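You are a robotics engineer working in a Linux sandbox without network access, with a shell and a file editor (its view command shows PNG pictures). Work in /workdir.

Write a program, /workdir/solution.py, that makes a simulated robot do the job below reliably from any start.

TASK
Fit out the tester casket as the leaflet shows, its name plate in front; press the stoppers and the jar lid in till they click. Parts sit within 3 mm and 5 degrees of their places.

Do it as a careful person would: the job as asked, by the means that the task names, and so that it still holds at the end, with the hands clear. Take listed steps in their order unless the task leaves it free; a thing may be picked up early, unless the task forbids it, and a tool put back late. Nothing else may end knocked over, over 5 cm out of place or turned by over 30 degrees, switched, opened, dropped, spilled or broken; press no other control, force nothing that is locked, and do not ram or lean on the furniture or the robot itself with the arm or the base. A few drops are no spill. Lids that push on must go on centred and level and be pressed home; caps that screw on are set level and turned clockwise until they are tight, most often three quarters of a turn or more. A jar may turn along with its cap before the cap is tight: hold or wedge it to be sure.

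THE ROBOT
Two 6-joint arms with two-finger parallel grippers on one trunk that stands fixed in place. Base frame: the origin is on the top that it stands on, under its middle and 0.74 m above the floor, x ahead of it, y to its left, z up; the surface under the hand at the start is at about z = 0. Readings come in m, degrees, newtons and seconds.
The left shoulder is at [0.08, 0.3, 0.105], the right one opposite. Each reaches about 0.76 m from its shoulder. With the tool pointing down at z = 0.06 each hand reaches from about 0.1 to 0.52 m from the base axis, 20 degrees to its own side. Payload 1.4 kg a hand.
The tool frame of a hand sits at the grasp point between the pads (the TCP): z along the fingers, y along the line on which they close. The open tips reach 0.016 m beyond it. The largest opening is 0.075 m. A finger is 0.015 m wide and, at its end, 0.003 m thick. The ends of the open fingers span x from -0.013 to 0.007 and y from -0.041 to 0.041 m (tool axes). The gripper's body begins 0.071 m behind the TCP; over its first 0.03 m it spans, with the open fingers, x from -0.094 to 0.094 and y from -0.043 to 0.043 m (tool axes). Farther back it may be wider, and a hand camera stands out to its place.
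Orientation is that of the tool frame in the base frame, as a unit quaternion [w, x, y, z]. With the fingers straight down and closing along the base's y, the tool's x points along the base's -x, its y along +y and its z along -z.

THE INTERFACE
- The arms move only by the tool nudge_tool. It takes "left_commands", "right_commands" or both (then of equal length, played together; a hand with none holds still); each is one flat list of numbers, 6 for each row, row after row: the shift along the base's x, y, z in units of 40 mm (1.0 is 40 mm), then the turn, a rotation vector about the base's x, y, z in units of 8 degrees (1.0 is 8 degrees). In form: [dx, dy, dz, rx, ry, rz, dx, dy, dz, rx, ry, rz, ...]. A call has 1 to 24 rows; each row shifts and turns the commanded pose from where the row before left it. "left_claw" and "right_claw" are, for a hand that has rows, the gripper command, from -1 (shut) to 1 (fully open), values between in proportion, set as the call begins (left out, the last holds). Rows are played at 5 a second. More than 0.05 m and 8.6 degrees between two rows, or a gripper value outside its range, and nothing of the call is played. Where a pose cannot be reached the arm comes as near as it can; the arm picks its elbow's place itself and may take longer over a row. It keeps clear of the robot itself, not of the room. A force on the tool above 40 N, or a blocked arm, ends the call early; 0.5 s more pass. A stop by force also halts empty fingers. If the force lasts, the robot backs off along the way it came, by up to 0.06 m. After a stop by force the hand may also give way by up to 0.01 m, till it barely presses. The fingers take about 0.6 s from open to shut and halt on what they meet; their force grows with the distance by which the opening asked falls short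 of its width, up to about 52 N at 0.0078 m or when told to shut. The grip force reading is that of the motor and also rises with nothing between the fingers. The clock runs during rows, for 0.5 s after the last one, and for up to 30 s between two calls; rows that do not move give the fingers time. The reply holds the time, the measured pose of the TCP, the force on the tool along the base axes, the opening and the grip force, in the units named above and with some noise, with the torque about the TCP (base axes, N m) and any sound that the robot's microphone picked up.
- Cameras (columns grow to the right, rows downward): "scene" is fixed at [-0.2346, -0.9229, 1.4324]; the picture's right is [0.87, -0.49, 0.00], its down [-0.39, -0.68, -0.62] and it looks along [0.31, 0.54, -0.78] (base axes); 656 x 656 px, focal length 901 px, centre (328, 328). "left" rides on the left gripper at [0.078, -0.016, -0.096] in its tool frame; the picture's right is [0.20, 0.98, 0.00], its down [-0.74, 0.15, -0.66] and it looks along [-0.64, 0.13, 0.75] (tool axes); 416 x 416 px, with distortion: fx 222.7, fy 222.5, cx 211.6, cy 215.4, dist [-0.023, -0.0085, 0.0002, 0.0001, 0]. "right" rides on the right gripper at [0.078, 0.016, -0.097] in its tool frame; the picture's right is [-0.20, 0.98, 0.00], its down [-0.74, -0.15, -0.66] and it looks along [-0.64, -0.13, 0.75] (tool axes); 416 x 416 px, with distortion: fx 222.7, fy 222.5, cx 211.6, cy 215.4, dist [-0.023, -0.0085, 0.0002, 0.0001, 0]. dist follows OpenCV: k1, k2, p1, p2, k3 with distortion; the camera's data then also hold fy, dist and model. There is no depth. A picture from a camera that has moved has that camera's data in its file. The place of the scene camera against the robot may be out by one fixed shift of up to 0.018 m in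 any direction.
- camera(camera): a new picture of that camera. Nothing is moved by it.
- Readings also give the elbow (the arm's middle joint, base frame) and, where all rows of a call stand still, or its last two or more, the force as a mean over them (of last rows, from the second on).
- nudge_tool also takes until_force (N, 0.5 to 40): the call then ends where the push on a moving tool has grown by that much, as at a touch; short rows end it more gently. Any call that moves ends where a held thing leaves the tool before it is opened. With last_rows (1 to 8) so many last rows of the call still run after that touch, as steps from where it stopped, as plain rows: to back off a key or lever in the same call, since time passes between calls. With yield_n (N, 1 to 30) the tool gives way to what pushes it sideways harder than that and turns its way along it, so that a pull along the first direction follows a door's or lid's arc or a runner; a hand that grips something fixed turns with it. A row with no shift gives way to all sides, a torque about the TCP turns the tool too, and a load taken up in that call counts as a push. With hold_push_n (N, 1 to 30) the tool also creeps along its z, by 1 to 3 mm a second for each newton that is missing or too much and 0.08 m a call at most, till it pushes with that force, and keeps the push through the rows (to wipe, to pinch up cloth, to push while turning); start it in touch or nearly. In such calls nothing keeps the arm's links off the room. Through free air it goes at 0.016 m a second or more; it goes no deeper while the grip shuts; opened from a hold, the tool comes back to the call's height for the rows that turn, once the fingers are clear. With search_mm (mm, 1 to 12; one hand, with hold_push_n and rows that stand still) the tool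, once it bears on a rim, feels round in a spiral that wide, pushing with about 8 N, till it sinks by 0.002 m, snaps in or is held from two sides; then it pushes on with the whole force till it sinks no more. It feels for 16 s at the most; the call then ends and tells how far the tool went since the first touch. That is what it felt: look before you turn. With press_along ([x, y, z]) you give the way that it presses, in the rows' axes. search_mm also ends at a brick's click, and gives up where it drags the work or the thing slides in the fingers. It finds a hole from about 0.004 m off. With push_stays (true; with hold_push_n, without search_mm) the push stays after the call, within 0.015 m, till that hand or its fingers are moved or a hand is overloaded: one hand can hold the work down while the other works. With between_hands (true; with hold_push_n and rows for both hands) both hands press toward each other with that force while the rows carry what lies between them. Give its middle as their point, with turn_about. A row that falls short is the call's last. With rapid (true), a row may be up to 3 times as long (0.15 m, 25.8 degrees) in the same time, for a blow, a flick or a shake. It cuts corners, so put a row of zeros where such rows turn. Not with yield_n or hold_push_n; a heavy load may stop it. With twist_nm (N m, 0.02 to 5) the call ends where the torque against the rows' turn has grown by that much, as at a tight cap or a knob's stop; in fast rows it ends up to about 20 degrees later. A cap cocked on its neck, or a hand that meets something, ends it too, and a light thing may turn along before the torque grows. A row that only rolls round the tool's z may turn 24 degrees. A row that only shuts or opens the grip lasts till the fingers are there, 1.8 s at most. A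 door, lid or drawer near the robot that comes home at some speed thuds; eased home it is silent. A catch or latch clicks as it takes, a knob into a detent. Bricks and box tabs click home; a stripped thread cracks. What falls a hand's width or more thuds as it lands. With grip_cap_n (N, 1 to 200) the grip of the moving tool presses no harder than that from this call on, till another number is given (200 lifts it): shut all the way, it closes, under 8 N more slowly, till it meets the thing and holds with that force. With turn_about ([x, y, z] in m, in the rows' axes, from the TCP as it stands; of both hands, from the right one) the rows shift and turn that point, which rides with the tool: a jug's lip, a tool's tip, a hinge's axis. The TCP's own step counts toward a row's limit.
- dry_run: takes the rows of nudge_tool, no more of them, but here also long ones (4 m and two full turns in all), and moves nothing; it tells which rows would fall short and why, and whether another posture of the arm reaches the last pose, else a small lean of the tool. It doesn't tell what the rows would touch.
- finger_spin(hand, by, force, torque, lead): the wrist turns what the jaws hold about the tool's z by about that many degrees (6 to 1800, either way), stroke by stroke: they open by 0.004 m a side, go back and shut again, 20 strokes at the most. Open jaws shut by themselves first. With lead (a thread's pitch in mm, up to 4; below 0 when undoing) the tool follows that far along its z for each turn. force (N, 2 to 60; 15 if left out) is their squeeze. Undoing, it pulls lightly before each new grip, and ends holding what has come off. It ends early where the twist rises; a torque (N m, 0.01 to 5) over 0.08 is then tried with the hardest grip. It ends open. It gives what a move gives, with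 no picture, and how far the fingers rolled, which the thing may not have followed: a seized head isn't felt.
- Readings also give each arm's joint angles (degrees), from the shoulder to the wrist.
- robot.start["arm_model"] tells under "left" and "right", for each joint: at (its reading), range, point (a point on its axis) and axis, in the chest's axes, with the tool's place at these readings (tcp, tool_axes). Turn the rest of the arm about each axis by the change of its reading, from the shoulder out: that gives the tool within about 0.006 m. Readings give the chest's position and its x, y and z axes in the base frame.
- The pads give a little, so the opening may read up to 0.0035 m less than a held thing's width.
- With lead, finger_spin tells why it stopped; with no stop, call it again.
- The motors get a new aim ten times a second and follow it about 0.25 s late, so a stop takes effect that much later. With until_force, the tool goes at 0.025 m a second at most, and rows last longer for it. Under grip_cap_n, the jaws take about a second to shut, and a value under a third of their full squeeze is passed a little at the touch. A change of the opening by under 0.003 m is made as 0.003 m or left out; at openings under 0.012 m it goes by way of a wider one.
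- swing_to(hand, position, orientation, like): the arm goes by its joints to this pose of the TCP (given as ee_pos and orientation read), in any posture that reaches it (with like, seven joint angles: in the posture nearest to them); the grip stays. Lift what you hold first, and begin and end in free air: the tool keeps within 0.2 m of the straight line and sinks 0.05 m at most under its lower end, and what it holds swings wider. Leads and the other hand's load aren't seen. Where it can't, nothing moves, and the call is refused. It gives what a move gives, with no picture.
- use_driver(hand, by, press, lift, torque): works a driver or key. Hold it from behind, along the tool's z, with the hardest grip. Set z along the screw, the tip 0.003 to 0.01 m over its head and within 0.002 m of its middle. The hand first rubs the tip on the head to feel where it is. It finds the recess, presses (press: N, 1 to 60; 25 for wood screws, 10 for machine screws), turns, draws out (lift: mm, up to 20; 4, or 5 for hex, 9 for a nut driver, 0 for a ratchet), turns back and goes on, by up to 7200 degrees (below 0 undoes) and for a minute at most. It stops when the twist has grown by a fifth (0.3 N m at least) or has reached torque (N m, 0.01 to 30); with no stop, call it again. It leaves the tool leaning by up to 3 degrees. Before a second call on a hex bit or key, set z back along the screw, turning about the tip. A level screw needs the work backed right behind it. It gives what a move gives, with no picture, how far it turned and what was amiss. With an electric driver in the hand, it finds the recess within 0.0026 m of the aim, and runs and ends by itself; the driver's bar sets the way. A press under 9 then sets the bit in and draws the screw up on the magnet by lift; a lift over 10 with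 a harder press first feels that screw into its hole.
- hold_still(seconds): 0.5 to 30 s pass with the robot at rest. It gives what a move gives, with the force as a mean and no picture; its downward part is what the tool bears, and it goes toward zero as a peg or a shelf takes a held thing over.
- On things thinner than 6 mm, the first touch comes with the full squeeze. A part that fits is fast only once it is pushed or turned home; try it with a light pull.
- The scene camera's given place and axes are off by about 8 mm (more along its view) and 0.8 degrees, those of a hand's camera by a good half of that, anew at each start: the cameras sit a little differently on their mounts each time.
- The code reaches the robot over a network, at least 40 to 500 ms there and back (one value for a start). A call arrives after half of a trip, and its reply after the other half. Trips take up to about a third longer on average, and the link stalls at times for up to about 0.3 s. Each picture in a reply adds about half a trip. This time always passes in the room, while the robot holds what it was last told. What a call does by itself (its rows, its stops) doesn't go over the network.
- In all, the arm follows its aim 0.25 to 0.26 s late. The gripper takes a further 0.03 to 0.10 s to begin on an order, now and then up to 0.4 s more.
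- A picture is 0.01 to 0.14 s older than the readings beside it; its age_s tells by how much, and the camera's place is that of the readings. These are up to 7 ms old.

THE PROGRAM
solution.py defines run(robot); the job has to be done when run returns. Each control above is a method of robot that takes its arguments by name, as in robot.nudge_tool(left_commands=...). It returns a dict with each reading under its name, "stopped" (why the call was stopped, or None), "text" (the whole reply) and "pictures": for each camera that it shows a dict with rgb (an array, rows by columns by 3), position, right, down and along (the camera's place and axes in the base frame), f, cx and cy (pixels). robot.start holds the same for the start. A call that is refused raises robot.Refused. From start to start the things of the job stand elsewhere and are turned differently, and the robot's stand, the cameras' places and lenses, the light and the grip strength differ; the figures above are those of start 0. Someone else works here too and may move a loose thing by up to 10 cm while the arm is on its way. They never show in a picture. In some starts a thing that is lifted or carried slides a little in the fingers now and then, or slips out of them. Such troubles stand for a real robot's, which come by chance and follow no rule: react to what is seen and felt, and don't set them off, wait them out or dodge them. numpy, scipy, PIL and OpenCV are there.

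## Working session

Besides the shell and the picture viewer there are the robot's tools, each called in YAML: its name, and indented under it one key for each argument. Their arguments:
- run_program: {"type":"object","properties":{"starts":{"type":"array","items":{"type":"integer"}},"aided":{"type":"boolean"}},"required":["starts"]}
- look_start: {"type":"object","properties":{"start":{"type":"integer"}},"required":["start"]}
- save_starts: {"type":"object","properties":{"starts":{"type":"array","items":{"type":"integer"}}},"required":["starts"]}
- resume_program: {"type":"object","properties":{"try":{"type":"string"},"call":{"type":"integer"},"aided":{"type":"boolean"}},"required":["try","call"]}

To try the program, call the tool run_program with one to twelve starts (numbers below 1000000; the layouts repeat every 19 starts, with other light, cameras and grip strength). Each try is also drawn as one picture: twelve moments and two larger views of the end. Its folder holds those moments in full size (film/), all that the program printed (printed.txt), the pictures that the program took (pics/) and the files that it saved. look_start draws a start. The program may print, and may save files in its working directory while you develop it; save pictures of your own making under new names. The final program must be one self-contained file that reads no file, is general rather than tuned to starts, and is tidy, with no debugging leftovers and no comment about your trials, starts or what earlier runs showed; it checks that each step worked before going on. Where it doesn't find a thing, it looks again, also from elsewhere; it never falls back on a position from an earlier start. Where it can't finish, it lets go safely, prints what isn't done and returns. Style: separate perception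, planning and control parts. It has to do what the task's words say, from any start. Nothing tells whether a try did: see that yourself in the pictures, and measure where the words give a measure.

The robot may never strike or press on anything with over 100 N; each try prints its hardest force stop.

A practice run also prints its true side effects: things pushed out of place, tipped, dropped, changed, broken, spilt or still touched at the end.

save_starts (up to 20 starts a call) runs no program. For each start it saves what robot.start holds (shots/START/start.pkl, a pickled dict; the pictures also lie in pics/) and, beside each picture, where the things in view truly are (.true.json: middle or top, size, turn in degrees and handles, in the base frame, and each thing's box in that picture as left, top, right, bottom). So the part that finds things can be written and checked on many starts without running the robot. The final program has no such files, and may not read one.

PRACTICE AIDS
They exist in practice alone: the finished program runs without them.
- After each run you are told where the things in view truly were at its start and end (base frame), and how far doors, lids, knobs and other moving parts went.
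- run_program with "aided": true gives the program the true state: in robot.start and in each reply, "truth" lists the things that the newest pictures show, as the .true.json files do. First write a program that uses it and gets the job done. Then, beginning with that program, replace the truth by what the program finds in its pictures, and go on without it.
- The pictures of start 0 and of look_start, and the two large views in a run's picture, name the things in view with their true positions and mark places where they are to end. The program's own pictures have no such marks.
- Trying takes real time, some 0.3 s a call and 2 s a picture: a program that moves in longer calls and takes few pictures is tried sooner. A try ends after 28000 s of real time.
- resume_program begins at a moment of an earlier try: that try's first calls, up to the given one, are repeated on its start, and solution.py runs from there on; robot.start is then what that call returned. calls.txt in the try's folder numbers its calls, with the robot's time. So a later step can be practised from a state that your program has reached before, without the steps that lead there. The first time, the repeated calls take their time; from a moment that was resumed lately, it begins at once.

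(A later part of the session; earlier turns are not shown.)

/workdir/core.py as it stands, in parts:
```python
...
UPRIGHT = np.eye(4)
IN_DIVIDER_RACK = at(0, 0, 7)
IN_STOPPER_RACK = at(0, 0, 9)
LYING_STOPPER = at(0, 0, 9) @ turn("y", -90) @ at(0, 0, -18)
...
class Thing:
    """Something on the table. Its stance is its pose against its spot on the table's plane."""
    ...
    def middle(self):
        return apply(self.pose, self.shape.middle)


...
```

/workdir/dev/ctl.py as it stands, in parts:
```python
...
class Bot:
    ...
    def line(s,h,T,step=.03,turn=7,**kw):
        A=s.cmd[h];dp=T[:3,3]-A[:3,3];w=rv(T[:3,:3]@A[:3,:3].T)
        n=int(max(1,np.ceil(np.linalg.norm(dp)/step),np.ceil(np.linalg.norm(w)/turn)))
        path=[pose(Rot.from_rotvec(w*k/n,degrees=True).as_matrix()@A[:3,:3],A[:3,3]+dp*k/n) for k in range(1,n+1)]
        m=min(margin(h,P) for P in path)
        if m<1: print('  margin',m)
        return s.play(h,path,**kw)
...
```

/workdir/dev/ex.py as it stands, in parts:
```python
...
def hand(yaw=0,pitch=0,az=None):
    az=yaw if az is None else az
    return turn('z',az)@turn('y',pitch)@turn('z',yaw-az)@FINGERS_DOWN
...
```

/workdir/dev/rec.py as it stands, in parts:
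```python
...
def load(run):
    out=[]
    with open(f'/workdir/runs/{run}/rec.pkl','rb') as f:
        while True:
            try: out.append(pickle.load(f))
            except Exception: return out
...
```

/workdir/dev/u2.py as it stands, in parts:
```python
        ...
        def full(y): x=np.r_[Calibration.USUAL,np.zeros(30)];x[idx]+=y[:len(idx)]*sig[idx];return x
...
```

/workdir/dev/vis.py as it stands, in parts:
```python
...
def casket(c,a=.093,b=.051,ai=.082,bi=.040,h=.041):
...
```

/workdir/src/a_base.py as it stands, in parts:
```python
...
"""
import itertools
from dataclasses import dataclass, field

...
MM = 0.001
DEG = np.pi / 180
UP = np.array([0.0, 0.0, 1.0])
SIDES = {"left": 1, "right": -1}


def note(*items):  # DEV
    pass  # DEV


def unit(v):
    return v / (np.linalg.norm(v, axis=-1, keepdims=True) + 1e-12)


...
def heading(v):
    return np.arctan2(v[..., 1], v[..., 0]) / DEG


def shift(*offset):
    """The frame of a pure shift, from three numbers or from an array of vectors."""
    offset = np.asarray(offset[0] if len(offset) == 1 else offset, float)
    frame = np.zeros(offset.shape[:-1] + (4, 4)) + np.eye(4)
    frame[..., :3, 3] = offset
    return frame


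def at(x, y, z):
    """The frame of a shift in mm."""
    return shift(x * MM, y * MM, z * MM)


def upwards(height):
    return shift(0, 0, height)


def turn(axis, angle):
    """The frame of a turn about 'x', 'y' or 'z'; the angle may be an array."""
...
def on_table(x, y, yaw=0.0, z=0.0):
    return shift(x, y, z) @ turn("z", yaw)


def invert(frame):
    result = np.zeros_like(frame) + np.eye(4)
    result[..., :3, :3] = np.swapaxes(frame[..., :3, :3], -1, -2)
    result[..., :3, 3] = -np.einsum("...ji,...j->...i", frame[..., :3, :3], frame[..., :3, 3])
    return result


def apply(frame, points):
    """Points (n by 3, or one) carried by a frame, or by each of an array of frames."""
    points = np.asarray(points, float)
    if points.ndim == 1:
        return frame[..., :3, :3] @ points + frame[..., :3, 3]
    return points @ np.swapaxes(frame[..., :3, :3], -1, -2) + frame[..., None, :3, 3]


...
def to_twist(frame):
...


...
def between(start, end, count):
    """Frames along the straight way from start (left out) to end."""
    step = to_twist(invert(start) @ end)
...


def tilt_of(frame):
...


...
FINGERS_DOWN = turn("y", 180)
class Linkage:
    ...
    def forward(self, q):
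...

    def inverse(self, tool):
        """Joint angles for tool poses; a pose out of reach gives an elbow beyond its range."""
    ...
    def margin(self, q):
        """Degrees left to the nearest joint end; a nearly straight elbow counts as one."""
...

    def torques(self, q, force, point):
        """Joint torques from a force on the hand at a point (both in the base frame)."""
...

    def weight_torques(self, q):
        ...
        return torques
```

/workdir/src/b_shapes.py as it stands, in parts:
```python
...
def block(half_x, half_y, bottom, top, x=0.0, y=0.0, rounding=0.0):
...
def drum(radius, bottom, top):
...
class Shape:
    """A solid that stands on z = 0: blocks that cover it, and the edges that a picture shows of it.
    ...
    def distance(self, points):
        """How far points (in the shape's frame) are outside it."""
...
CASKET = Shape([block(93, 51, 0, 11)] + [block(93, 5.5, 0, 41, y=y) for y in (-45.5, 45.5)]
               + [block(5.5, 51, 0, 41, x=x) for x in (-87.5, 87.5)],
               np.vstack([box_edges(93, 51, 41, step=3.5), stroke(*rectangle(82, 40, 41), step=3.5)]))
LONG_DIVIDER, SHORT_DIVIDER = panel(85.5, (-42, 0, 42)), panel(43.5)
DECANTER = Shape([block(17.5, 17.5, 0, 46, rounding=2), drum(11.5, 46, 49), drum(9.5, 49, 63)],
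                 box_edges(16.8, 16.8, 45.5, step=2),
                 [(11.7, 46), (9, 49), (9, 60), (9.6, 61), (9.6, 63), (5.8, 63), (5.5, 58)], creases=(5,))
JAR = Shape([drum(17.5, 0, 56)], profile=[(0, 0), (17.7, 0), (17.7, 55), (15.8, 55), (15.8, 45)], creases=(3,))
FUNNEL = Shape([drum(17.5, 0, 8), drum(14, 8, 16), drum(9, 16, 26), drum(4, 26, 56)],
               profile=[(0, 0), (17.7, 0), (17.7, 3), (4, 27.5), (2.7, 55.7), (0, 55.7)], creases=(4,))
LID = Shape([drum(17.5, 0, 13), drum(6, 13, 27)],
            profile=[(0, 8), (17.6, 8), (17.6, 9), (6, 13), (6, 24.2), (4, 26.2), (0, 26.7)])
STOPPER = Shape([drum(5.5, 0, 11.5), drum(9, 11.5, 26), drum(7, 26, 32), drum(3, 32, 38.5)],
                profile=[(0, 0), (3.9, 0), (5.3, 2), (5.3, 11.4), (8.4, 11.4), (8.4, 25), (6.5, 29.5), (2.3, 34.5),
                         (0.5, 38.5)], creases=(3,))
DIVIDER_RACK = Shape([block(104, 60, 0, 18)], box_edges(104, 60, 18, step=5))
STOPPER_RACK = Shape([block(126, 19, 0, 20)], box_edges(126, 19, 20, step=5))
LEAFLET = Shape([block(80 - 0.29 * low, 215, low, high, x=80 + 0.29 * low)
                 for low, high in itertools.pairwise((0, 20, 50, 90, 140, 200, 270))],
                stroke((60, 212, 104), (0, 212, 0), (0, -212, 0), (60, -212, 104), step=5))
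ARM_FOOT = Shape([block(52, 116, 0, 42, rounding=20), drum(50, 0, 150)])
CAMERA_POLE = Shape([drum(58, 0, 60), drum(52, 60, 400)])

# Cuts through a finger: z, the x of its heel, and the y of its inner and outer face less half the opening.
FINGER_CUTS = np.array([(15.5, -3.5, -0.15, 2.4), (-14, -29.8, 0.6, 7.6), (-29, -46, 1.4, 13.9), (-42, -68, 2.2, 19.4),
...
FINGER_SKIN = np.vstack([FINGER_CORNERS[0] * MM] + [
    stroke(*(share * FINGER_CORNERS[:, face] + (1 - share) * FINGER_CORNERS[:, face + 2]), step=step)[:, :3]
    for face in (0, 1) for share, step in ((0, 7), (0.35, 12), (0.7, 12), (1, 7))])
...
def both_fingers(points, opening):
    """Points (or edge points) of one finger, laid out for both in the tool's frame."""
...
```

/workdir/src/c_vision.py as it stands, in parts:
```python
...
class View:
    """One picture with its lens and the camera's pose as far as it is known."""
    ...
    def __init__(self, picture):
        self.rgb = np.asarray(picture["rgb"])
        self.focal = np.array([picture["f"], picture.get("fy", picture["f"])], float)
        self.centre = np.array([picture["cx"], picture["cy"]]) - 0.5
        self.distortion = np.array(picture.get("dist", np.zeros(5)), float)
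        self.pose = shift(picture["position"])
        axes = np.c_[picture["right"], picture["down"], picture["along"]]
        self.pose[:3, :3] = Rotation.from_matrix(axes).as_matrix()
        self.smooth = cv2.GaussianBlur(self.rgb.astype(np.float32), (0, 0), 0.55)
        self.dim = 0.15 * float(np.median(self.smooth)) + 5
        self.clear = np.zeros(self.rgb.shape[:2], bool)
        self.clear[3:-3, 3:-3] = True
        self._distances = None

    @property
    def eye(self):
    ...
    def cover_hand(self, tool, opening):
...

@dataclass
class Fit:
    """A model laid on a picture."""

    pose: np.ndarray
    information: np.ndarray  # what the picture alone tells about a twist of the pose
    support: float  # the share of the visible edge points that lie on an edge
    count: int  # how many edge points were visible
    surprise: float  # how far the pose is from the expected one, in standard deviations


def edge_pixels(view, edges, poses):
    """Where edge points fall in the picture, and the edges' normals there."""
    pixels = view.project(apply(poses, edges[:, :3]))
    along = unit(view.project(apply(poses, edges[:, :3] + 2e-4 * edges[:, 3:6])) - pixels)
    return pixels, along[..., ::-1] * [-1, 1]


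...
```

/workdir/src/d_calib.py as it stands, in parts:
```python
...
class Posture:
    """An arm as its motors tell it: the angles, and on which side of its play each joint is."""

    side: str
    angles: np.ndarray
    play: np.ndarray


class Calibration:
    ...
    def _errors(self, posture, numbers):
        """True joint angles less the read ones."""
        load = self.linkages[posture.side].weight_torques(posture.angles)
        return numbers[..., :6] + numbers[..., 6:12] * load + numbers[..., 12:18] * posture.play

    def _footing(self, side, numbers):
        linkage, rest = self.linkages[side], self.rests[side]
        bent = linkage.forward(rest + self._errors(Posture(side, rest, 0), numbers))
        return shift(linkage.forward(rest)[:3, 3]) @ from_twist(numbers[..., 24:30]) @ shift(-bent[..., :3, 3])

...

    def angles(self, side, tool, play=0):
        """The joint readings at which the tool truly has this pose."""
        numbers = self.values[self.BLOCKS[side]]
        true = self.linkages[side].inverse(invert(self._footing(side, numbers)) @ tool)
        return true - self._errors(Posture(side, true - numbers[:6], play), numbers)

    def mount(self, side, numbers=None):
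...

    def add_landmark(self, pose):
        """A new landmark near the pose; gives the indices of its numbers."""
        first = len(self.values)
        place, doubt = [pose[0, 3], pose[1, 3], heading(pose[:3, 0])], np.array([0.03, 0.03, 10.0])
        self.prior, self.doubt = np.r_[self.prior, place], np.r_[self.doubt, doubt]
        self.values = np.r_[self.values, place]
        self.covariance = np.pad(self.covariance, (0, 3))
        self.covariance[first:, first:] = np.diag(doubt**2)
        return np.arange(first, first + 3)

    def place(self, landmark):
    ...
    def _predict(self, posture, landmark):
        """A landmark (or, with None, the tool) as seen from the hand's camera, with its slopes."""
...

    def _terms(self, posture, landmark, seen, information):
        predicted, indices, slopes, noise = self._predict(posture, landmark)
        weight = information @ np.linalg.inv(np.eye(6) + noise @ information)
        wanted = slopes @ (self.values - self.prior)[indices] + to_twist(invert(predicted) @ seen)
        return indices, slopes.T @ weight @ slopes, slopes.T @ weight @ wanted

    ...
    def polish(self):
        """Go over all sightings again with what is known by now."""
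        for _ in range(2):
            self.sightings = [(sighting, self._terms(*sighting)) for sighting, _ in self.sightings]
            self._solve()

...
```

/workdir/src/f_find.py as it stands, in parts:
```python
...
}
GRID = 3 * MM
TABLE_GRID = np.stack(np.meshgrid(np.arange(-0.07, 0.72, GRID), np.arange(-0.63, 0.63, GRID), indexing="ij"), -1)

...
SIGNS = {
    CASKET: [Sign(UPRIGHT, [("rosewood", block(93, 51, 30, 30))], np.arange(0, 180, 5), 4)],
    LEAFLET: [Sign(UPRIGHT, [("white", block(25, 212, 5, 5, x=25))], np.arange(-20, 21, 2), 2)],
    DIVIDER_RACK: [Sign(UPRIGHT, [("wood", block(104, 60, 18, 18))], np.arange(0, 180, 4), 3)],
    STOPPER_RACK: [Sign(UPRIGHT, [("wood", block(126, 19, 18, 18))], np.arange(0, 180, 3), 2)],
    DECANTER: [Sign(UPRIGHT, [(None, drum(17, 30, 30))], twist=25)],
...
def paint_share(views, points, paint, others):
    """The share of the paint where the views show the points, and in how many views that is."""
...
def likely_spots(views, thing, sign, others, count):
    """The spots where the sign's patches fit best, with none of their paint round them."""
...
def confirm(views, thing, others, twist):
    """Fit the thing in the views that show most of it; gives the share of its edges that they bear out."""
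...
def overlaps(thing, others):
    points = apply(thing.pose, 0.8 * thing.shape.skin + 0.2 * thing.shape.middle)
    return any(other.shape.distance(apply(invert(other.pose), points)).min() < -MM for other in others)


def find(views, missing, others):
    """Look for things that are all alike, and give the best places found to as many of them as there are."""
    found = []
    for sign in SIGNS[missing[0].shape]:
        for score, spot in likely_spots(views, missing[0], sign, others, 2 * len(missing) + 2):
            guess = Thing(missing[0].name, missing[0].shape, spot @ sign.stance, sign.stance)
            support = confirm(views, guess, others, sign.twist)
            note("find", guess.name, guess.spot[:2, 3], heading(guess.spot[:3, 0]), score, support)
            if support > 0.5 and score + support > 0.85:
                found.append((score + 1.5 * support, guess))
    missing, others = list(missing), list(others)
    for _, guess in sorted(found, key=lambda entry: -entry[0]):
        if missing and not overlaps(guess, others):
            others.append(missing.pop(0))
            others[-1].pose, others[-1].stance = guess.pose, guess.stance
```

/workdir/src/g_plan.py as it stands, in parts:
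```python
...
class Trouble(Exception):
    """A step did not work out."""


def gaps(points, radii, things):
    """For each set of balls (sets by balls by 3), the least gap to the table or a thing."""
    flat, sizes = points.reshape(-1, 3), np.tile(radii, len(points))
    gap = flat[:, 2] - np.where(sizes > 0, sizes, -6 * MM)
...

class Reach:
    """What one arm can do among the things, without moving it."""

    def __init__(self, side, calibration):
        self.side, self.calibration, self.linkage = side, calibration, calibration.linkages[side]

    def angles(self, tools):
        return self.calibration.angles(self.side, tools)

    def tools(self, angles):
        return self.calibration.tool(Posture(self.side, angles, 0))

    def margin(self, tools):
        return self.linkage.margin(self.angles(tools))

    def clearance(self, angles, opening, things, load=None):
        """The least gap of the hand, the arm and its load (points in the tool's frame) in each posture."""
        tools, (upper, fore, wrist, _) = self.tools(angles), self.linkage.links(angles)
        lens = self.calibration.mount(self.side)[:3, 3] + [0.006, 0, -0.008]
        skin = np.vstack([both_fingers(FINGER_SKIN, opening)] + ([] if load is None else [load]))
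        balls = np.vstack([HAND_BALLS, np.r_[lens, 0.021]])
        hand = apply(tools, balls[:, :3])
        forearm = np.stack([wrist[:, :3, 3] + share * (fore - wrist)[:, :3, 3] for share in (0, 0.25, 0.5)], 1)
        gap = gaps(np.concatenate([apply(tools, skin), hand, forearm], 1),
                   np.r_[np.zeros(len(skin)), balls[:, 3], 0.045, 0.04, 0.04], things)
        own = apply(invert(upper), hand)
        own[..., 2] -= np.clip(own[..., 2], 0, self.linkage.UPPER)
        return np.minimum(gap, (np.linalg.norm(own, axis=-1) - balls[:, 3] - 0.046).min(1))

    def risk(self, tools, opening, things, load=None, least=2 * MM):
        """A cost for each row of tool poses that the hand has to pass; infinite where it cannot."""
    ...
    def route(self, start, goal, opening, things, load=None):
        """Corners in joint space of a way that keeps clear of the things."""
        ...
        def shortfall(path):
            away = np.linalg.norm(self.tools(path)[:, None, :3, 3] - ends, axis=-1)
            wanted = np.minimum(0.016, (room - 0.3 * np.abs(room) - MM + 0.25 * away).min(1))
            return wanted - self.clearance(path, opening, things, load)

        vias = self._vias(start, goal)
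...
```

```bash
cd /workdir
python3 - <<'E'
p='src/f_find.py';s=open(p).read()
s=s[:s.index("def find(views")]+'''def guesses(views, thing, others, count, hints):
    """Poses worth a closer look: score by colour, pose, stance, and doubt about the turn."""
    for sign in SIGNS.get(thing.shape, ()):
        for score, spot in likely_spots(views, thing, sign, others, count):
            yield score, spot @ sign.stance, sign.stance, sign.twist
    for spot, stance, paint in hints:
        share, _ = paint_share(views, apply(spot @ stance, thing.shape.middle + [0, 0, 8 * MM] * np.eye(3)), paint, others)
        yield share, spot @ stance, stance, 2.0


def find(views, missing, others, hints=()):
    """Look for things that are all alike, and give the best places found to as many of them as there are."""
    found = []
    for score, pose, stance, twist in guesses(views, missing[0], others, 2 * len(missing) + 2, hints):
        guess = Thing(missing[0].name, missing[0].shape, pose, stance)
        support = confirm(views, guess, others, twist) if score > 0.25 else 0.0
        note("find", guess.name, guess.spot[:2, 3], heading(guess.spot[:3, 0]), score, support) if score > 0.4 else 0  # DEV
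        if support > 0.55 and score + 1.5 * support > 1.42:
            found.append((score + 1.5 * support, guess))
    missing, others = list(missing), list(others)
    for _, guess in sorted(found, key=lambda entry: -entry[0]):
        if missing and not overlaps(guess, others):
            others.append(missing.pop(0))
            others[-1].pose, others[-1].stance = guess.pose, guess.stance


def plate_evidence(views, casket, others):
    """Above 0 if the name plate is on the casket's -y side, as its frame has it; below 0 if on the other."""
    evidence = 0.0
    for side in (1, -1):
        points = apply(casket.pose, [(x * MM, -side * 51.5 * MM, z * MM) for x in range(-36, 37, 4) for z in (12, 20, 28)])
        facing = [view for view in views if unit(view.eye - points.mean(0)) @ casket.pose[:3, 1] * side < -0.25]
        share, count = paint_share(facing, points, "gold", [other for other in others if other is not casket])
        note("plate", side, share, count)  # DEV
        evidence += side * (min(share, 0.4) - 0.2) / 0.2 * min(count, 1.0)
    return evidence


class Bench:
    """All that is known of the things on the table."""

    RACK_SLOTS = {LONG_DIVIDER: [at(0, 48, 0)], SHORT_DIVIDER: [at(-52, 0, 0), at(52, 0, 0), at(0, -48, 0)]}
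    RACK_HOLES = [at(x, 0, 0) for x in range(-105, 106, 42)]

    def __init__(self):
        self.casket, self.leaflet = Thing("casket", CASKET), Thing("leaflet", LEAFLET)
        self.divider_rack, self.stopper_rack = Thing("divider rack", DIVIDER_RACK), Thing("stopper rack", STOPPER_RACK)
        self.fixtures = [self.leaflet, self.divider_rack, self.stopper_rack]
        self.parts = ([Thing("long divider", LONG_DIVIDER)] + [Thing("short divider", SHORT_DIVIDER) for _ in range(3)]
                      + [Thing(f"{colour} decanter", DECANTER) for colour in COLOURS]
                      + [Thing("jar", JAR), Thing("funnel", FUNNEL), Thing("lid", LID)]
                      + [Thing("stopper", STOPPER) for _ in range(6)])
        self.stands = [Thing("pole", POLE, np.eye(4))] + [Thing("arm's foot", ARM_FOOT, on_table(*base[:2]))
                                                          for base in ARM_BASES.values()]

    @property
    def things(self):
        return [self.casket] + self.fixtures + self.parts

    @property
    def known(self):
        return [thing for thing in self.things if thing.pose is not None]

    def besides(self, thing):
        return [other for other in self.known if other is not thing]

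    def loose(self, name=None):
        return [part for part in self.parts if part.place is None and name in (None, part.name)]

    def fitted(self, name):
        return next((part for part in self.parts if part.place is not None and part.name == name), None)

    def move_casket(self, pose):
        self.casket.pose = pose
        for part in self.parts:
            if part.place is not None:
                part.pose = pose @ part.place

    def find(self, views, wanted):
        """Look in the views for those of the wanted things that have no place."""
        for name, alike in itertools.groupby([thing for thing in wanted if thing.pose is None], lambda thing: thing.name):
            alike = list(alike)
            find(views, alike, self.known + self.stands, self._hints(alike[0].shape))
            if alike[0] is self.divider_rack and self.divider_rack.pose is not None:
                self._turn_rack(views)

    def _hints(self, shape):
        if shape is STOPPER and self.stopper_rack.pose is not None:
            return [(self.stopper_rack.pose @ hole, IN_STOPPER_RACK, "gold") for hole in self.RACK_HOLES]
        if shape in self.RACK_SLOTS and self.divider_rack.pose is not None:
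            return [(self.divider_rack.pose @ slot, IN_DIVIDER_RACK, "wood") for slot in self.RACK_SLOTS[shape]]
        return ()

    def _turn_rack(self, views):
        """The rack alone looks the same both ways round; the long divider tells which way it stands."""

        def support(pose):
            guess = Thing("", LONG_DIVIDER, pose @ self.RACK_SLOTS[LONG_DIVIDER][0] @ IN_DIVIDER_RACK, IN_DIVIDER_RACK)
            return confirm(views, guess, self.known, 1.0)

        note("rack", [support(self.divider_rack.pose @ turn("z", yaw)) for yaw in (0, 180)])  # DEV
        self.divider_rack.pose = max((self.divider_rack.pose @ turn("z", yaw) for yaw in (0, 180)), key=support)
'''
s=s.replace('GRID = 3 * MM\n','COLOURS = ("red", "green", "blue", "purple", "yellow", "white")\nGRID = 3 * MM\n')
s=s.replace("thing.shape.middle + [0, 0, 8 * MM] * np.eye(3))","thing.shape.middle[None] + 7 * MM * UP)")
s=s.replace('''    return any(other.shape.distance(apply(invert(other.pose), points)).min() < -MM for other in others)''','''    points = points[points[:, 2] > 21 * MM] if thing.stance is IN_STOPPER_RACK or thing.stance is IN_DIVIDER_RACK else points
    return any(other.shape.distance(apply(invert(other.pose), points)).min() < -0.5 * MM for other in others)''')
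open(p,'w').write(s)

p='src/b_shapes.py';s=open(p).read()
i=s.index("ARM_FOOT =");j=s.index("# Cuts through a finger")
s=s[:i]+'''ARM_FOOT = Shape([block(38, 102, 0, 6), drum(42, 0, 130)])
POLE = Shape([drum(56, 0, 60), drum(30, 60, 200)])

# Room that a hand has to keep out of: round the robot's own parts, and where things may be that are not found yet.
ROUND_FOOT = Shape([block(52, 116, 0, 42, rounding=20), drum(50, 0, 150)])
ROUND_POLE = Shape([drum(58, 0, 60), drum(52, 60, 400)])
ROUND_PARKED_ARM = Shape([drum(70, 0, 480), block(150, 90, 110, 480, x=130)])
OVER_TABLE = Shape([block(450, 700, 0, 66, x=300)])
BEFORE_LEAFLET = Shape([block(200, 420, 0, 400, x=650)])
BACK_WALL = Shape([block(50, 800, 0, 800, x=750)])

'''+s[j:]
open(p,'w').write(s)

p='src/a_base.py';s=open(p).read()
s=s.replace('''SIDES = {"left": 1, "right": -1}
''','''SIDES = {"left": 1, "right": -1}
ARM_BASES = {side: np.array([0.06, 0.3 * sign, 0.105]) for side, sign in SIDES.items()}
''')
open(p,'w').write(s)

p='src/d_calib.py';s=open(p).read()
s=s.replace('''    """An arm as its motors tell it: the angles, and on which side of its play each joint is."""''','''    """An arm as its motors tell it: the angles, on which side of its play each joint is, and a load's torques."""''')
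s=s.replace("    play: np.ndarray\n","    play: np.ndarray = 0\n    torques: np.ndarray = 0\n")
s=s.replace("weight_torques(posture.angles)\n","weight_torques(posture.angles) + posture.torques\n")
s=s.replace("def angles(self, side, tool, play=0):","def angles(self, side, tool, play=0, torques=0):").replace("true - numbers[:6], play), numbers)","true - numbers[:6], play, torques), numbers)")
s=s.replace("Posture(side, rest, 0)","Posture(side, rest)")
s=s.replace('''    def _terms(self, posture, landmark, seen, information):
        predicted, indices, slopes, noise = self._predict(posture, landmark)
        weight = information @ np.linalg.inv(np.eye(6) + noise @ information)
        wanted = slopes @ (self.values - self.prior)[indices] + to_twist(invert(predicted) @ seen)
''','''    def _terms(self, posture, landmark, seen, information, tolerance=np.inf):
        predicted, indices, slopes, noise = self._predict(posture, landmark)
        weight = information @ np.linalg.inv(np.eye(6) + noise @ information)
        miss = to_twist(invert(predicted) @ seen)
        note("chi", posture.side, miss @ weight @ miss) if tolerance < 30 and miss @ weight @ miss > 15 else 0  # DEV
        weight = weight / (1 + (miss @ weight @ miss / tolerance) ** 2)
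        wanted = slopes @ (self.values - self.prior)[indices] + miss
''')
s=s.replace('''        """Go over all sightings again with what is known by now."""
        for _ in range(2):
            self.sightings = [(sighting, self._terms(*sighting)) for sighting, _ in self.sightings]
''','''        """Go over all sightings again with what is known by now; those that fit badly lose their weight."""
        for tolerance in (np.inf, 200, 80, 40, 30, 25):
            self.sightings = [(sighting, self._terms(*sighting, tolerance)) for sighting, _ in self.sightings]
''')
open(p,'w').write(s)

p='src/g_plan.py';s=open(p).read()
s=s.replace("Posture(self.side, angles, 0)","Posture(self.side, angles)")
s=s.replace('''class Reach:''','''@dataclass
class Load:
    """A held thing in the tool's frame: points on its skin, and its axis that has to stay near upright."""

    points: np.ndarray = field(default_factory=lambda: np.zeros((0, 3)))
    up: np.ndarray = None

    @classmethod
    def of(cls, thing, grip):
        """The load of a thing in whose frame the tool has the pose grip."""
        return cls(apply(invert(grip), thing.shape.skin), grip[2, :3] if thing.shape in (CASKET, JAR) else None)


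NO_LOAD = Load()


class Reach:''')
s=s.replace("load=None","load=NO_LOAD").replace("[both_fingers(FINGER_SKIN, opening)] + ([] if load is None else [load]))","[both_fingers(FINGER_SKIN, opening), load.points])")
s=s.replace("and its load (points in the tool's frame) in each","and its load in each")
s=s.replace('''            away = np.linalg.norm(self.tools(path)[:, None, :3, 3] - ends, axis=-1)
            wanted = np.minimum(0.016, (room - 0.3 * np.abs(room) - MM + 0.25 * away).min(1))
            return wanted - self.clearance(path, opening, things, load)
''','''            tools = self.tools(path)
            away = np.linalg.norm(tools[:, None, :3, 3] - ends, axis=-1)
            wanted = np.minimum(0.016, (room - 0.3 * np.abs(room) - MM + 0.25 * away).min(1))
            tipped = -1 if load.up is None else 0.1 * (np.cos(22 * DEG) - tools[:, 2, :3] @ load.up)
            return np.maximum(wanted - self.clearance(path, opening, things, load), tipped)
''')
s=s.replace('''    def margin(self, tools):
        return self.linkage.margin(self.angles(tools))

''','')
open(p,'w').write(s)
E
cat > src/h_grasp.py <<'E'
# ======================================================================================
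# Planning: grasps, places and transfers
# ======================================================================================

RISE = 28 * MM  # how far above its grasp the hand looks at a part, and lifts it


@dataclass
class Grasp:
    """A way to hold a part."""

    pinch: np.ndarray  # the tool's axes at the point between the pads, in the part's frame
    bite: float  # how far that point is from the fingertips
    cost: float

    @property
    def tool(self):
        return self.pinch @ shift(-1 * MM, 0, self.bite - 16 * MM)


def grasps(frame, bite, tilts, yaws=(0,), cost=0.0):
    """Grasps from above the frame, with the camera on its -x side; a tilt lowers the camera."""
    return [Grasp(frame @ turn("z", yaw) @ turn("y", -tilt) @ FINGERS_DOWN, bite * MM, cost)
            for yaw in yaws for tilt in tilts]


@dataclass
class Handling:
    """How a kind of part is held and put down."""

    grasps: list
    width: float  # between the pads, in mm
    period: float  # the turn about its z after which it is the same again
    weight: float = 0.0  # newtons
    rest: np.ndarray = field(default_factory=lambda: UPRIGHT)  # its stance when put aside
    rest_yaws: tuple = (0,)

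    @property
    def twins(self):
        return turn("z", np.arange(0, 360, self.period))


TILTS = (-15, 0, 15, 30, 42)
HANDLING = {
    CASKET: Handling([grasp for side in (1, -1) for grasp in grasps(at(87.5 * side, 0, 30), 9, (0, 15, 30), (90, 270), 0.5)
                      + [grasp for x in (-21, 0, 21) for grasp in grasps(at(x, 45.5 * side, 30), 9, (0, 15, 30), (0, 180))]],
                     11, 360, 6.0, rest_yaws=range(0, 360, 45)),
    LONG_DIVIDER: Handling(grasps(at(-21, 0, 23), 7, (-10, 0, 15, 30)), 4, 180, rest_yaws=()),
    SHORT_DIVIDER: Handling(grasps(at(-22, 0, 24), 6, (-10, 0, 15, 30)) + grasps(at(18, 0, 24), 6, (0, 15, 30), cost=0.5),
                            4, 180, rest_yaws=()),
    DECANTER: Handling(grasps(at(0, 0, 56), 5, TILTS, range(0, 90, 15)), 18.6, 90, 0.7),
    JAR: Handling(grasps(at(0, 0, 47), 7, TILTS), 35.4, 15, 0.5),
    FUNNEL: Handling(grasps(at(0, 0, 45), 7, TILTS), 6.3, 15),
    LID: Handling(grasps(at(0, 0, 20), 5, TILTS[:-1]), 12, 15),
    STOPPER: Handling(grasps(at(0, 0, 18), 4.5, (-120, -105, -90, -75, -60, -45, -15, 0, 15, 75, 90, 105, 120)), 17.6, 15,
                      rest=LYING_STOPPER, rest_yaws=range(0, 360, 20)),
}


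@dataclass
class Move:
    """One carry of a thing by one hand."""

    cost: float
    side: str
    thing: Thing
    grasp: Grasp
    opening: float
    start: np.ndarray
    end: np.ndarray
    rise: float  # how far above its end the thing is brought first
    final: bool  # whether the end is its goal, or a stop on the table


class Planner:
    """Chooses hand, grasp and, where one carry will not do, a stop on the table."""

    CASKET_SPOT = np.array([0.21, 0.0])
    STOP_COST = 1.5

    def __init__(self, calibration, bench):
        self.bench, self.reaches = bench, {side: Reach(side, calibration) for side in SIDES}
        self.reserved = []

    def obstacles(self, side, leaving_out=None, wary=False):
        """What the arm has to keep clear of; wary adds all the room where an unseen part may be."""
        other = next(name for name in SIDES if name != side)
        rooms = [(ROUND_POLE, UPRIGHT), (BACK_WALL, UPRIGHT), (ROUND_PARKED_ARM, on_table(*ARM_BASES[other][:2], 55 * SIDES[other]))]
        rooms += [(ROUND_FOOT, on_table(*base[:2])) for base in ARM_BASES.values()]
        rooms += [(OVER_TABLE, UPRIGHT)] * wary + [(BEFORE_LEAFLET, UPRIGHT)] * (self.bench.leaflet.pose is None)
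        return self.bench.besides(leaving_out) + [Thing("", *room) for room in rooms]

    def casket_spot(self):
        """Where the casket is to stand, in reach of both hands with its plate to the robot, and the parts in the way."""
        options = []
        for dx, dy in itertools.product((0, 0.01, 0.02, 0.035, -0.01), np.arange(-0.06, 0.061, 0.01)):
            spot = Thing("", CASKET, on_table(*(self.CASKET_SPOT + [dx, dy]), -90))
            blocking = [thing for thing in self.bench.besides(self.bench.casket) if footprint_gap(thing, spot) < 0.014]
            cost = np.hypot(2 * dx, dy) + sum(0.02 if thing.shape in HANDLING else 1 for thing in blocking)
            options.append((cost, len(options), spot, blocking))
        _, _, spot, blocking = min(options)
        self.reserved = [spot]
        return spot.pose, [thing for thing in blocking if thing.shape in HANDLING]

    def _costs(self, side, thing, poses, rise, spare):
        """For each grasp and each pose the least cost of holding the thing there, and its twin pose for that."""
        handling = HANDLING[thing.shape]
        poses = poses[:, None] @ handling.twins
        tools = poses @ np.array([grasp.tool for grasp in handling.grasps])[:, None, None]
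        tilt, lean = 180 - tilt_of(tools), np.abs(tools[..., 2, 1])
        fair = (tilt < 50) & (lean < 0.3)
        rows = np.stack([tools[fair], upwards(rise) @ tools[fair]], 1)
        costs = np.full(tilt.shape, np.inf)
        costs[fair] = self.reaches[side].risk(rows, (handling.width + spare) * MM, self.obstacles(side, thing),
                                              least=(spare - 7) * 0.4 * MM)
        costs += 0.012 * tilt + 3 * lean
        return costs.min(2), poses[np.arange(len(poses)), costs.argmin(2)]

    def _moves(self, thing, start, ends, rise, final, spare):
        """All single carries from the start to one of the ends, by cost."""
        moves, handling = [], HANDLING[thing.shape]
        for side in SIDES:
            picks, starts = self._costs(side, thing, start[None], RISE, spare)
            if np.isfinite(picks).any():
                puts, twins = self._costs(side, thing, ends, rise, spare)
                costs = picks + puts + np.array([[grasp.cost] for grasp in handling.grasps])
                moves += [Move(costs[g, e], side, thing, handling.grasps[g], max(handling.width + spare, 13) * MM,
                               starts[g, 0], twins[g, e], rise, final) for g, e in np.argwhere(np.isfinite(costs))]
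        return sorted(moves, key=lambda move: move.cost)

    def free_spots(self, thing, towards):
        """Places on the table with room round them, those that make for a short way first."""
        cells = np.array(list(itertools.product(np.arange(0.1, 0.47, 0.015), np.arange(-0.48, 0.49, 0.015), [0.005])))
        others = self.bench.besides(thing) + self.reserved + self.bench.stands
        room = np.min([other.shape.distance(apply(invert(other.pose), cells)) for other in others], 0)
        room -= thing.shape.radius if thing.shape is CASKET else 0.022
        way = np.linalg.norm(cells - thing.middle, axis=1) + np.linalg.norm(cells - towards, axis=1)
        costs = np.where(room > 0.016, way + 0.5 * np.exp(-room / 0.03), np.inf)
        while np.isfinite(costs.min()):
            cell = cells[costs.argmin()]
            costs[np.linalg.norm(cells - cell, axis=1) < 0.05] = np.inf
            yield cell[:2]

    def _stops(self, thing, goal, rise, spare):
        """Carries to a stop on the table from which the goal (if there is one) takes one more."""
        handling, moves = HANDLING[thing.shape], []
        if not handling.rest_yaws:
            return moves
        puts = {side: 0 if goal is None else self._costs(side, thing, goal[None], rise, spare)[0] for side in SIDES}
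        for tried, spot in enumerate(self.free_spots(thing, thing.middle if goal is None else goal[:3, 3])):
            if tried > 30 or (moves and tried > 3 * min(move.cost for move in moves) - 6):
                break
            rests = np.array([on_table(*spot, yaw) for yaw in handling.rest_yaws]) @ handling.rest
            onward = np.min([(self._costs(side, thing, rests, RISE, spare)[0] + puts[side]).min(0) for side in SIDES], 0)
            for index in np.argsort(onward)[:3]:
                if np.isfinite(onward[index]):
                    for move in self._moves(thing, thing.pose, rests[index][None], RISE, False, spare)[:2]:
                        move.cost += onward[index] + self.STOP_COST + 0.03 * tried
                        moves.append(move)
        return moves

    def _passable(self, move):
        reach, tool = self.reaches[move.side], move.grasp.tool
        ends = reach.angles(np.array([upwards(RISE) @ move.start @ tool, upwards(move.rise) @ move.end @ tool]))
        try:
            reach.route(*ends, HANDLING[move.thing.shape].width * MM, self.obstacles(move.side, move.thing), Load.of(move.thing, tool))
        except Trouble:
            return False
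        return True

    def plan(self, thing, goal=None, rise=RISE, eager=False):
        """The next carry on the thing's way to the goal, or just out of the way. Eager spares a stop if it can."""
        for spare in (13, 7):
            moves = [] if goal is None else self._moves(thing, thing.pose, goal[None], rise, True, spare)
            if not moves or moves[0].cost > (6 if eager else 3):
                moves += self._stops(thing, goal, rise, spare)
            move = next(filter(self._passable, sorted(moves, key=lambda move: move.cost)[:8]), None)
            if move:
                return move
        raise Stuck(f"no way to carry the {thing.name}")


def footprint_gap(thing, other):
    """How far a thing is from another on the table's plane."""
    points = apply(thing.pose, thing.shape.skin) * [1, 1, 0] + 5 * MM * UP
    return other.shape.distance(apply(invert(other.pose), points)).min()
E
python3 - <<'E'
p='/workdir/src/g_plan.py';s=open(p).read()
s=s.replace('''    """A step did not work out."""
''','''    """A step did not work out."""


class Stuck(Trouble):
    """There is no plan for a step as things stand."""
''')
open(p,'w').write(s)
E
cat > src/m_arm.py <<'E'
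# ======================================================================================
# Control: one arm
# ======================================================================================


def read_tool(reply, side):
    tool = shift(reply[f"{side}_ee_pos"])
    tool[:3, :3] = Rotation.from_quat(np.roll(reply[f"{side}_orientation"], -1)).as_matrix()
    return tool


class Arm:
    """Plays paths of the true tool as rows, leading each joint by what friction and load hold it back."""

    LAG = np.array([0.28, 0.65, 0.62, 0.45, 0.45, 0.42])
    STIFFNESS = np.array([80, 80, 80, 10, 10, 10]) * DEG  # N m a degree
    WIDEST = 0.075

    def __init__(self, robot, side, calibration, reply):
        self.robot, self.side, self.calibration, self.reply = robot, side, calibration, reply
        self.linkage = calibration.linkages[side]
        self.angles = self.linkage.inverse(read_tool(reply, side))
        self.aim = self.commanded = self.angles
        self.play = np.zeros(6)
        self.force, self.force_point = 0.0, np.zeros(3)  # the upward force that the tool is to bear, and where
        self.sounds = []
        self.table_colour = None

    def reading(self, name):
        return np.asarray(self.reply[f"{self.side}_{name}"], float)

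    def _torques(self, angles):
        return self.linkage.torques(angles, self.force * UP, apply(self.linkage.forward(angles), self.force_point))

    @property
    def posture(self):
        return Posture(self.side, self.angles, self.play, self._torques(self.angles))

    @property
    def tool(self):
        return self.calibration.tool(self.posture)

    @property
    def opening(self):
        return float(self.reading("grip_width"))

    def _moved_to(self, angles):
        self.play = np.clip(self.play + (angles - self.angles) / 0.2, -1, 1)
        self.angles = angles

    def _take(self, reply):
        self.reply = reply
        self.sounds.append(reply.get("heard") or "")
        self._moved_to(self.linkage.inverse(read_tool(reply, self.side)))

    def _rows(self, commands):
        poses = self.linkage.forward(np.vstack([self.commanded, commands]))
        turns = Rotation.from_matrix(poses[1:, :3, :3] @ np.swapaxes(poses[:-1, :3, :3], 1, 2)).as_rotvec()
        return np.c_[np.diff(poses[:, :3, 3], axis=0) / 0.04, turns / (8 * DEG)]

    def send(self, aims, rest=2, **options):
        """Command joint angles row by row, with rows of rest after them."""
        commands = np.clip(aims - self._torques(aims) / self.STIFFNESS, self.linkage.LOW + 0.5, self.linkage.HIGH - 0.5)
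        commands[:, 2] = np.maximum(commands[:, 2], self.linkage.CRANK + 6)
        lengths = np.linalg.norm(self._rows(commands).reshape(-1, 2, 3), axis=-1) / [1.1, 1.0]
        starts = np.vstack([self.commanded, commands])
        rows = np.vstack([np.linspace(start, end, int(length) + 2)[1:]
                          for start, end, length in zip(starts, commands, lengths.max(1))] + [commands[-1]] * rest)
        for first in range(0, len(rows), 24):
            part = rows[first:first + 24]
            reply = self.robot.nudge_tool(**{f"{self.side}_commands": self._rows(part).ravel().tolist()}, **options)
            fault = reply["stopped"] or next((f"{key}: {reply[key]}" for key in reply if "out of reach" in key), None)
            for aim in () if fault else part - commands[-1] + aims[-1]:
                self._moved_to(np.clip(self.angles, aim - self.LAG, aim + self.LAG))
            self._take(reply)
            self.aim, self.commanded = aims[-1], part[-1]
            if fault:
                self._take_up()
                raise Trouble(f"the {self.side} arm was stopped ({fault})")

    def _take_up(self):
        """After a call that ended elsewhere than planned, command the arm to where it is."""
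        self.aim = self.commanded = self.angles
        with contextlib.suppress(self.robot.Refused):
            self._take(self.robot.swing_to(hand=self.side, position=self.reading("ee_pos").tolist(),
                                           orientation=self.reading("orientation").tolist(),
                                           like=self.reading("joint angles").tolist()))

    def _led(self, path):
        """Aims that draw the joints along a path of joint angles."""
        lead, aims = np.clip(self.aim - self.angles, -self.LAG, self.LAG), []
        for step, angles in zip(np.diff(np.vstack([self.angles, path]), axis=0), path):
            lead = np.clip(lead + 5 * step, -self.LAG, self.LAG)
            aims.append(angles + lead)
        return np.array(aims)

    def swing(self, corners, pace=1.0):
        """Go straight by the joints from corner to corner."""
        path = [self.angles]
        for corner in corners:
            poses = self.linkage.forward(np.linspace(path[-1], corner, 11))
            steps = to_twist(invert(poses[:-1]) @ poses[1:]).reshape(-1, 2, 3)
            count = int(10 * (np.linalg.norm(steps, axis=-1) / [0.034, 6.5 * DEG]).max() / pace) + 1
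            path += list(np.linspace(path[-1], corner, count + 1)[1:]) + [corner]
        self.send(self._led(np.array(path[1:])), rest=1)

    def follow(self, tools):
        """Go through true poses of the tool, one a row."""
        plain = self.calibration.angles(self.side, tools)
        if self.linkage.margin(plain).min() < -4:
            raise Trouble(f"the {self.side} arm cannot reach there")
        plays, play = [], self.play
        for step in np.diff(np.vstack([self.angles, plain]), axis=0):
            play = np.clip(play + step / 0.4, -1, 1)
            plays.append(play)
        self.send(self._led(self.calibration.angles(self.side, tools, np.array(plays), self._torques(plain))))

    def glide(self, tool, stride=0.008):
        """Go along the straight line."""
        step = to_twist(invert(self.tool) @ tool)
        count = int(max(np.linalg.norm(step[:3]) / stride, np.linalg.norm(step[3:]) / (4 * DEG))) + 1
        self.follow(between(self.tool, tool, count))

    def settle(self, tool, point=np.zeros(3), tolerance=0.8 * MM):
        """Glide to a pose in free air, and again while a point (in the tool's frame) stays off its place."""
        for _ in range(4):
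            self.glide(tool)
            if np.linalg.norm(apply(self.tool, point) - apply(tool, point)) < tolerance:
                break

    def relax(self):
        """Stop pushing on anything."""
        self.force = 0.0
        self.send(self.angles[None], rest=1)

    def grip(self, opening):
        self.send(self.aim[None], rest=1, **{f"{self.side}_claw": 2 * opening / self.WIDEST - 1})

    def look(self):
        view = View(self.robot.camera(camera=self.side)["pictures"][self.side])
        self._moved_to(self.linkage.inverse(view.pose @ invert(self.calibration.mounts[self.side])))
        view.posture, view.table_colour = self.posture, self.table_colour
        view.pose = self.calibration.camera(view.posture)
        view.cover_hand(self.tool, self.opening)
        return view
E
python3 - <<'E'
p='/workdir/src/d_calib.py';s=open(p).read()
s=s.replace('''    def add_landmark(self''','''    def camera(self, posture):
        return self.tool(posture) @ self.mount(posture.side)

    def add_landmark(self''')
open(p,'w').write(s)
p='/workdir/src/a_base.py';s=open(p).read()
s=s.replace("import itertools\n","import contextlib\nimport itertools\n");open(p,'w').write(s)
p='/workdir/src/c_vision.py';s=open(p).read()
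s=s.replace("        self._distances = None\n","        self.posture = self.table_colour = self._distances = None\n");open(p,'w').write(s)
E
```

```text
(no output)
```

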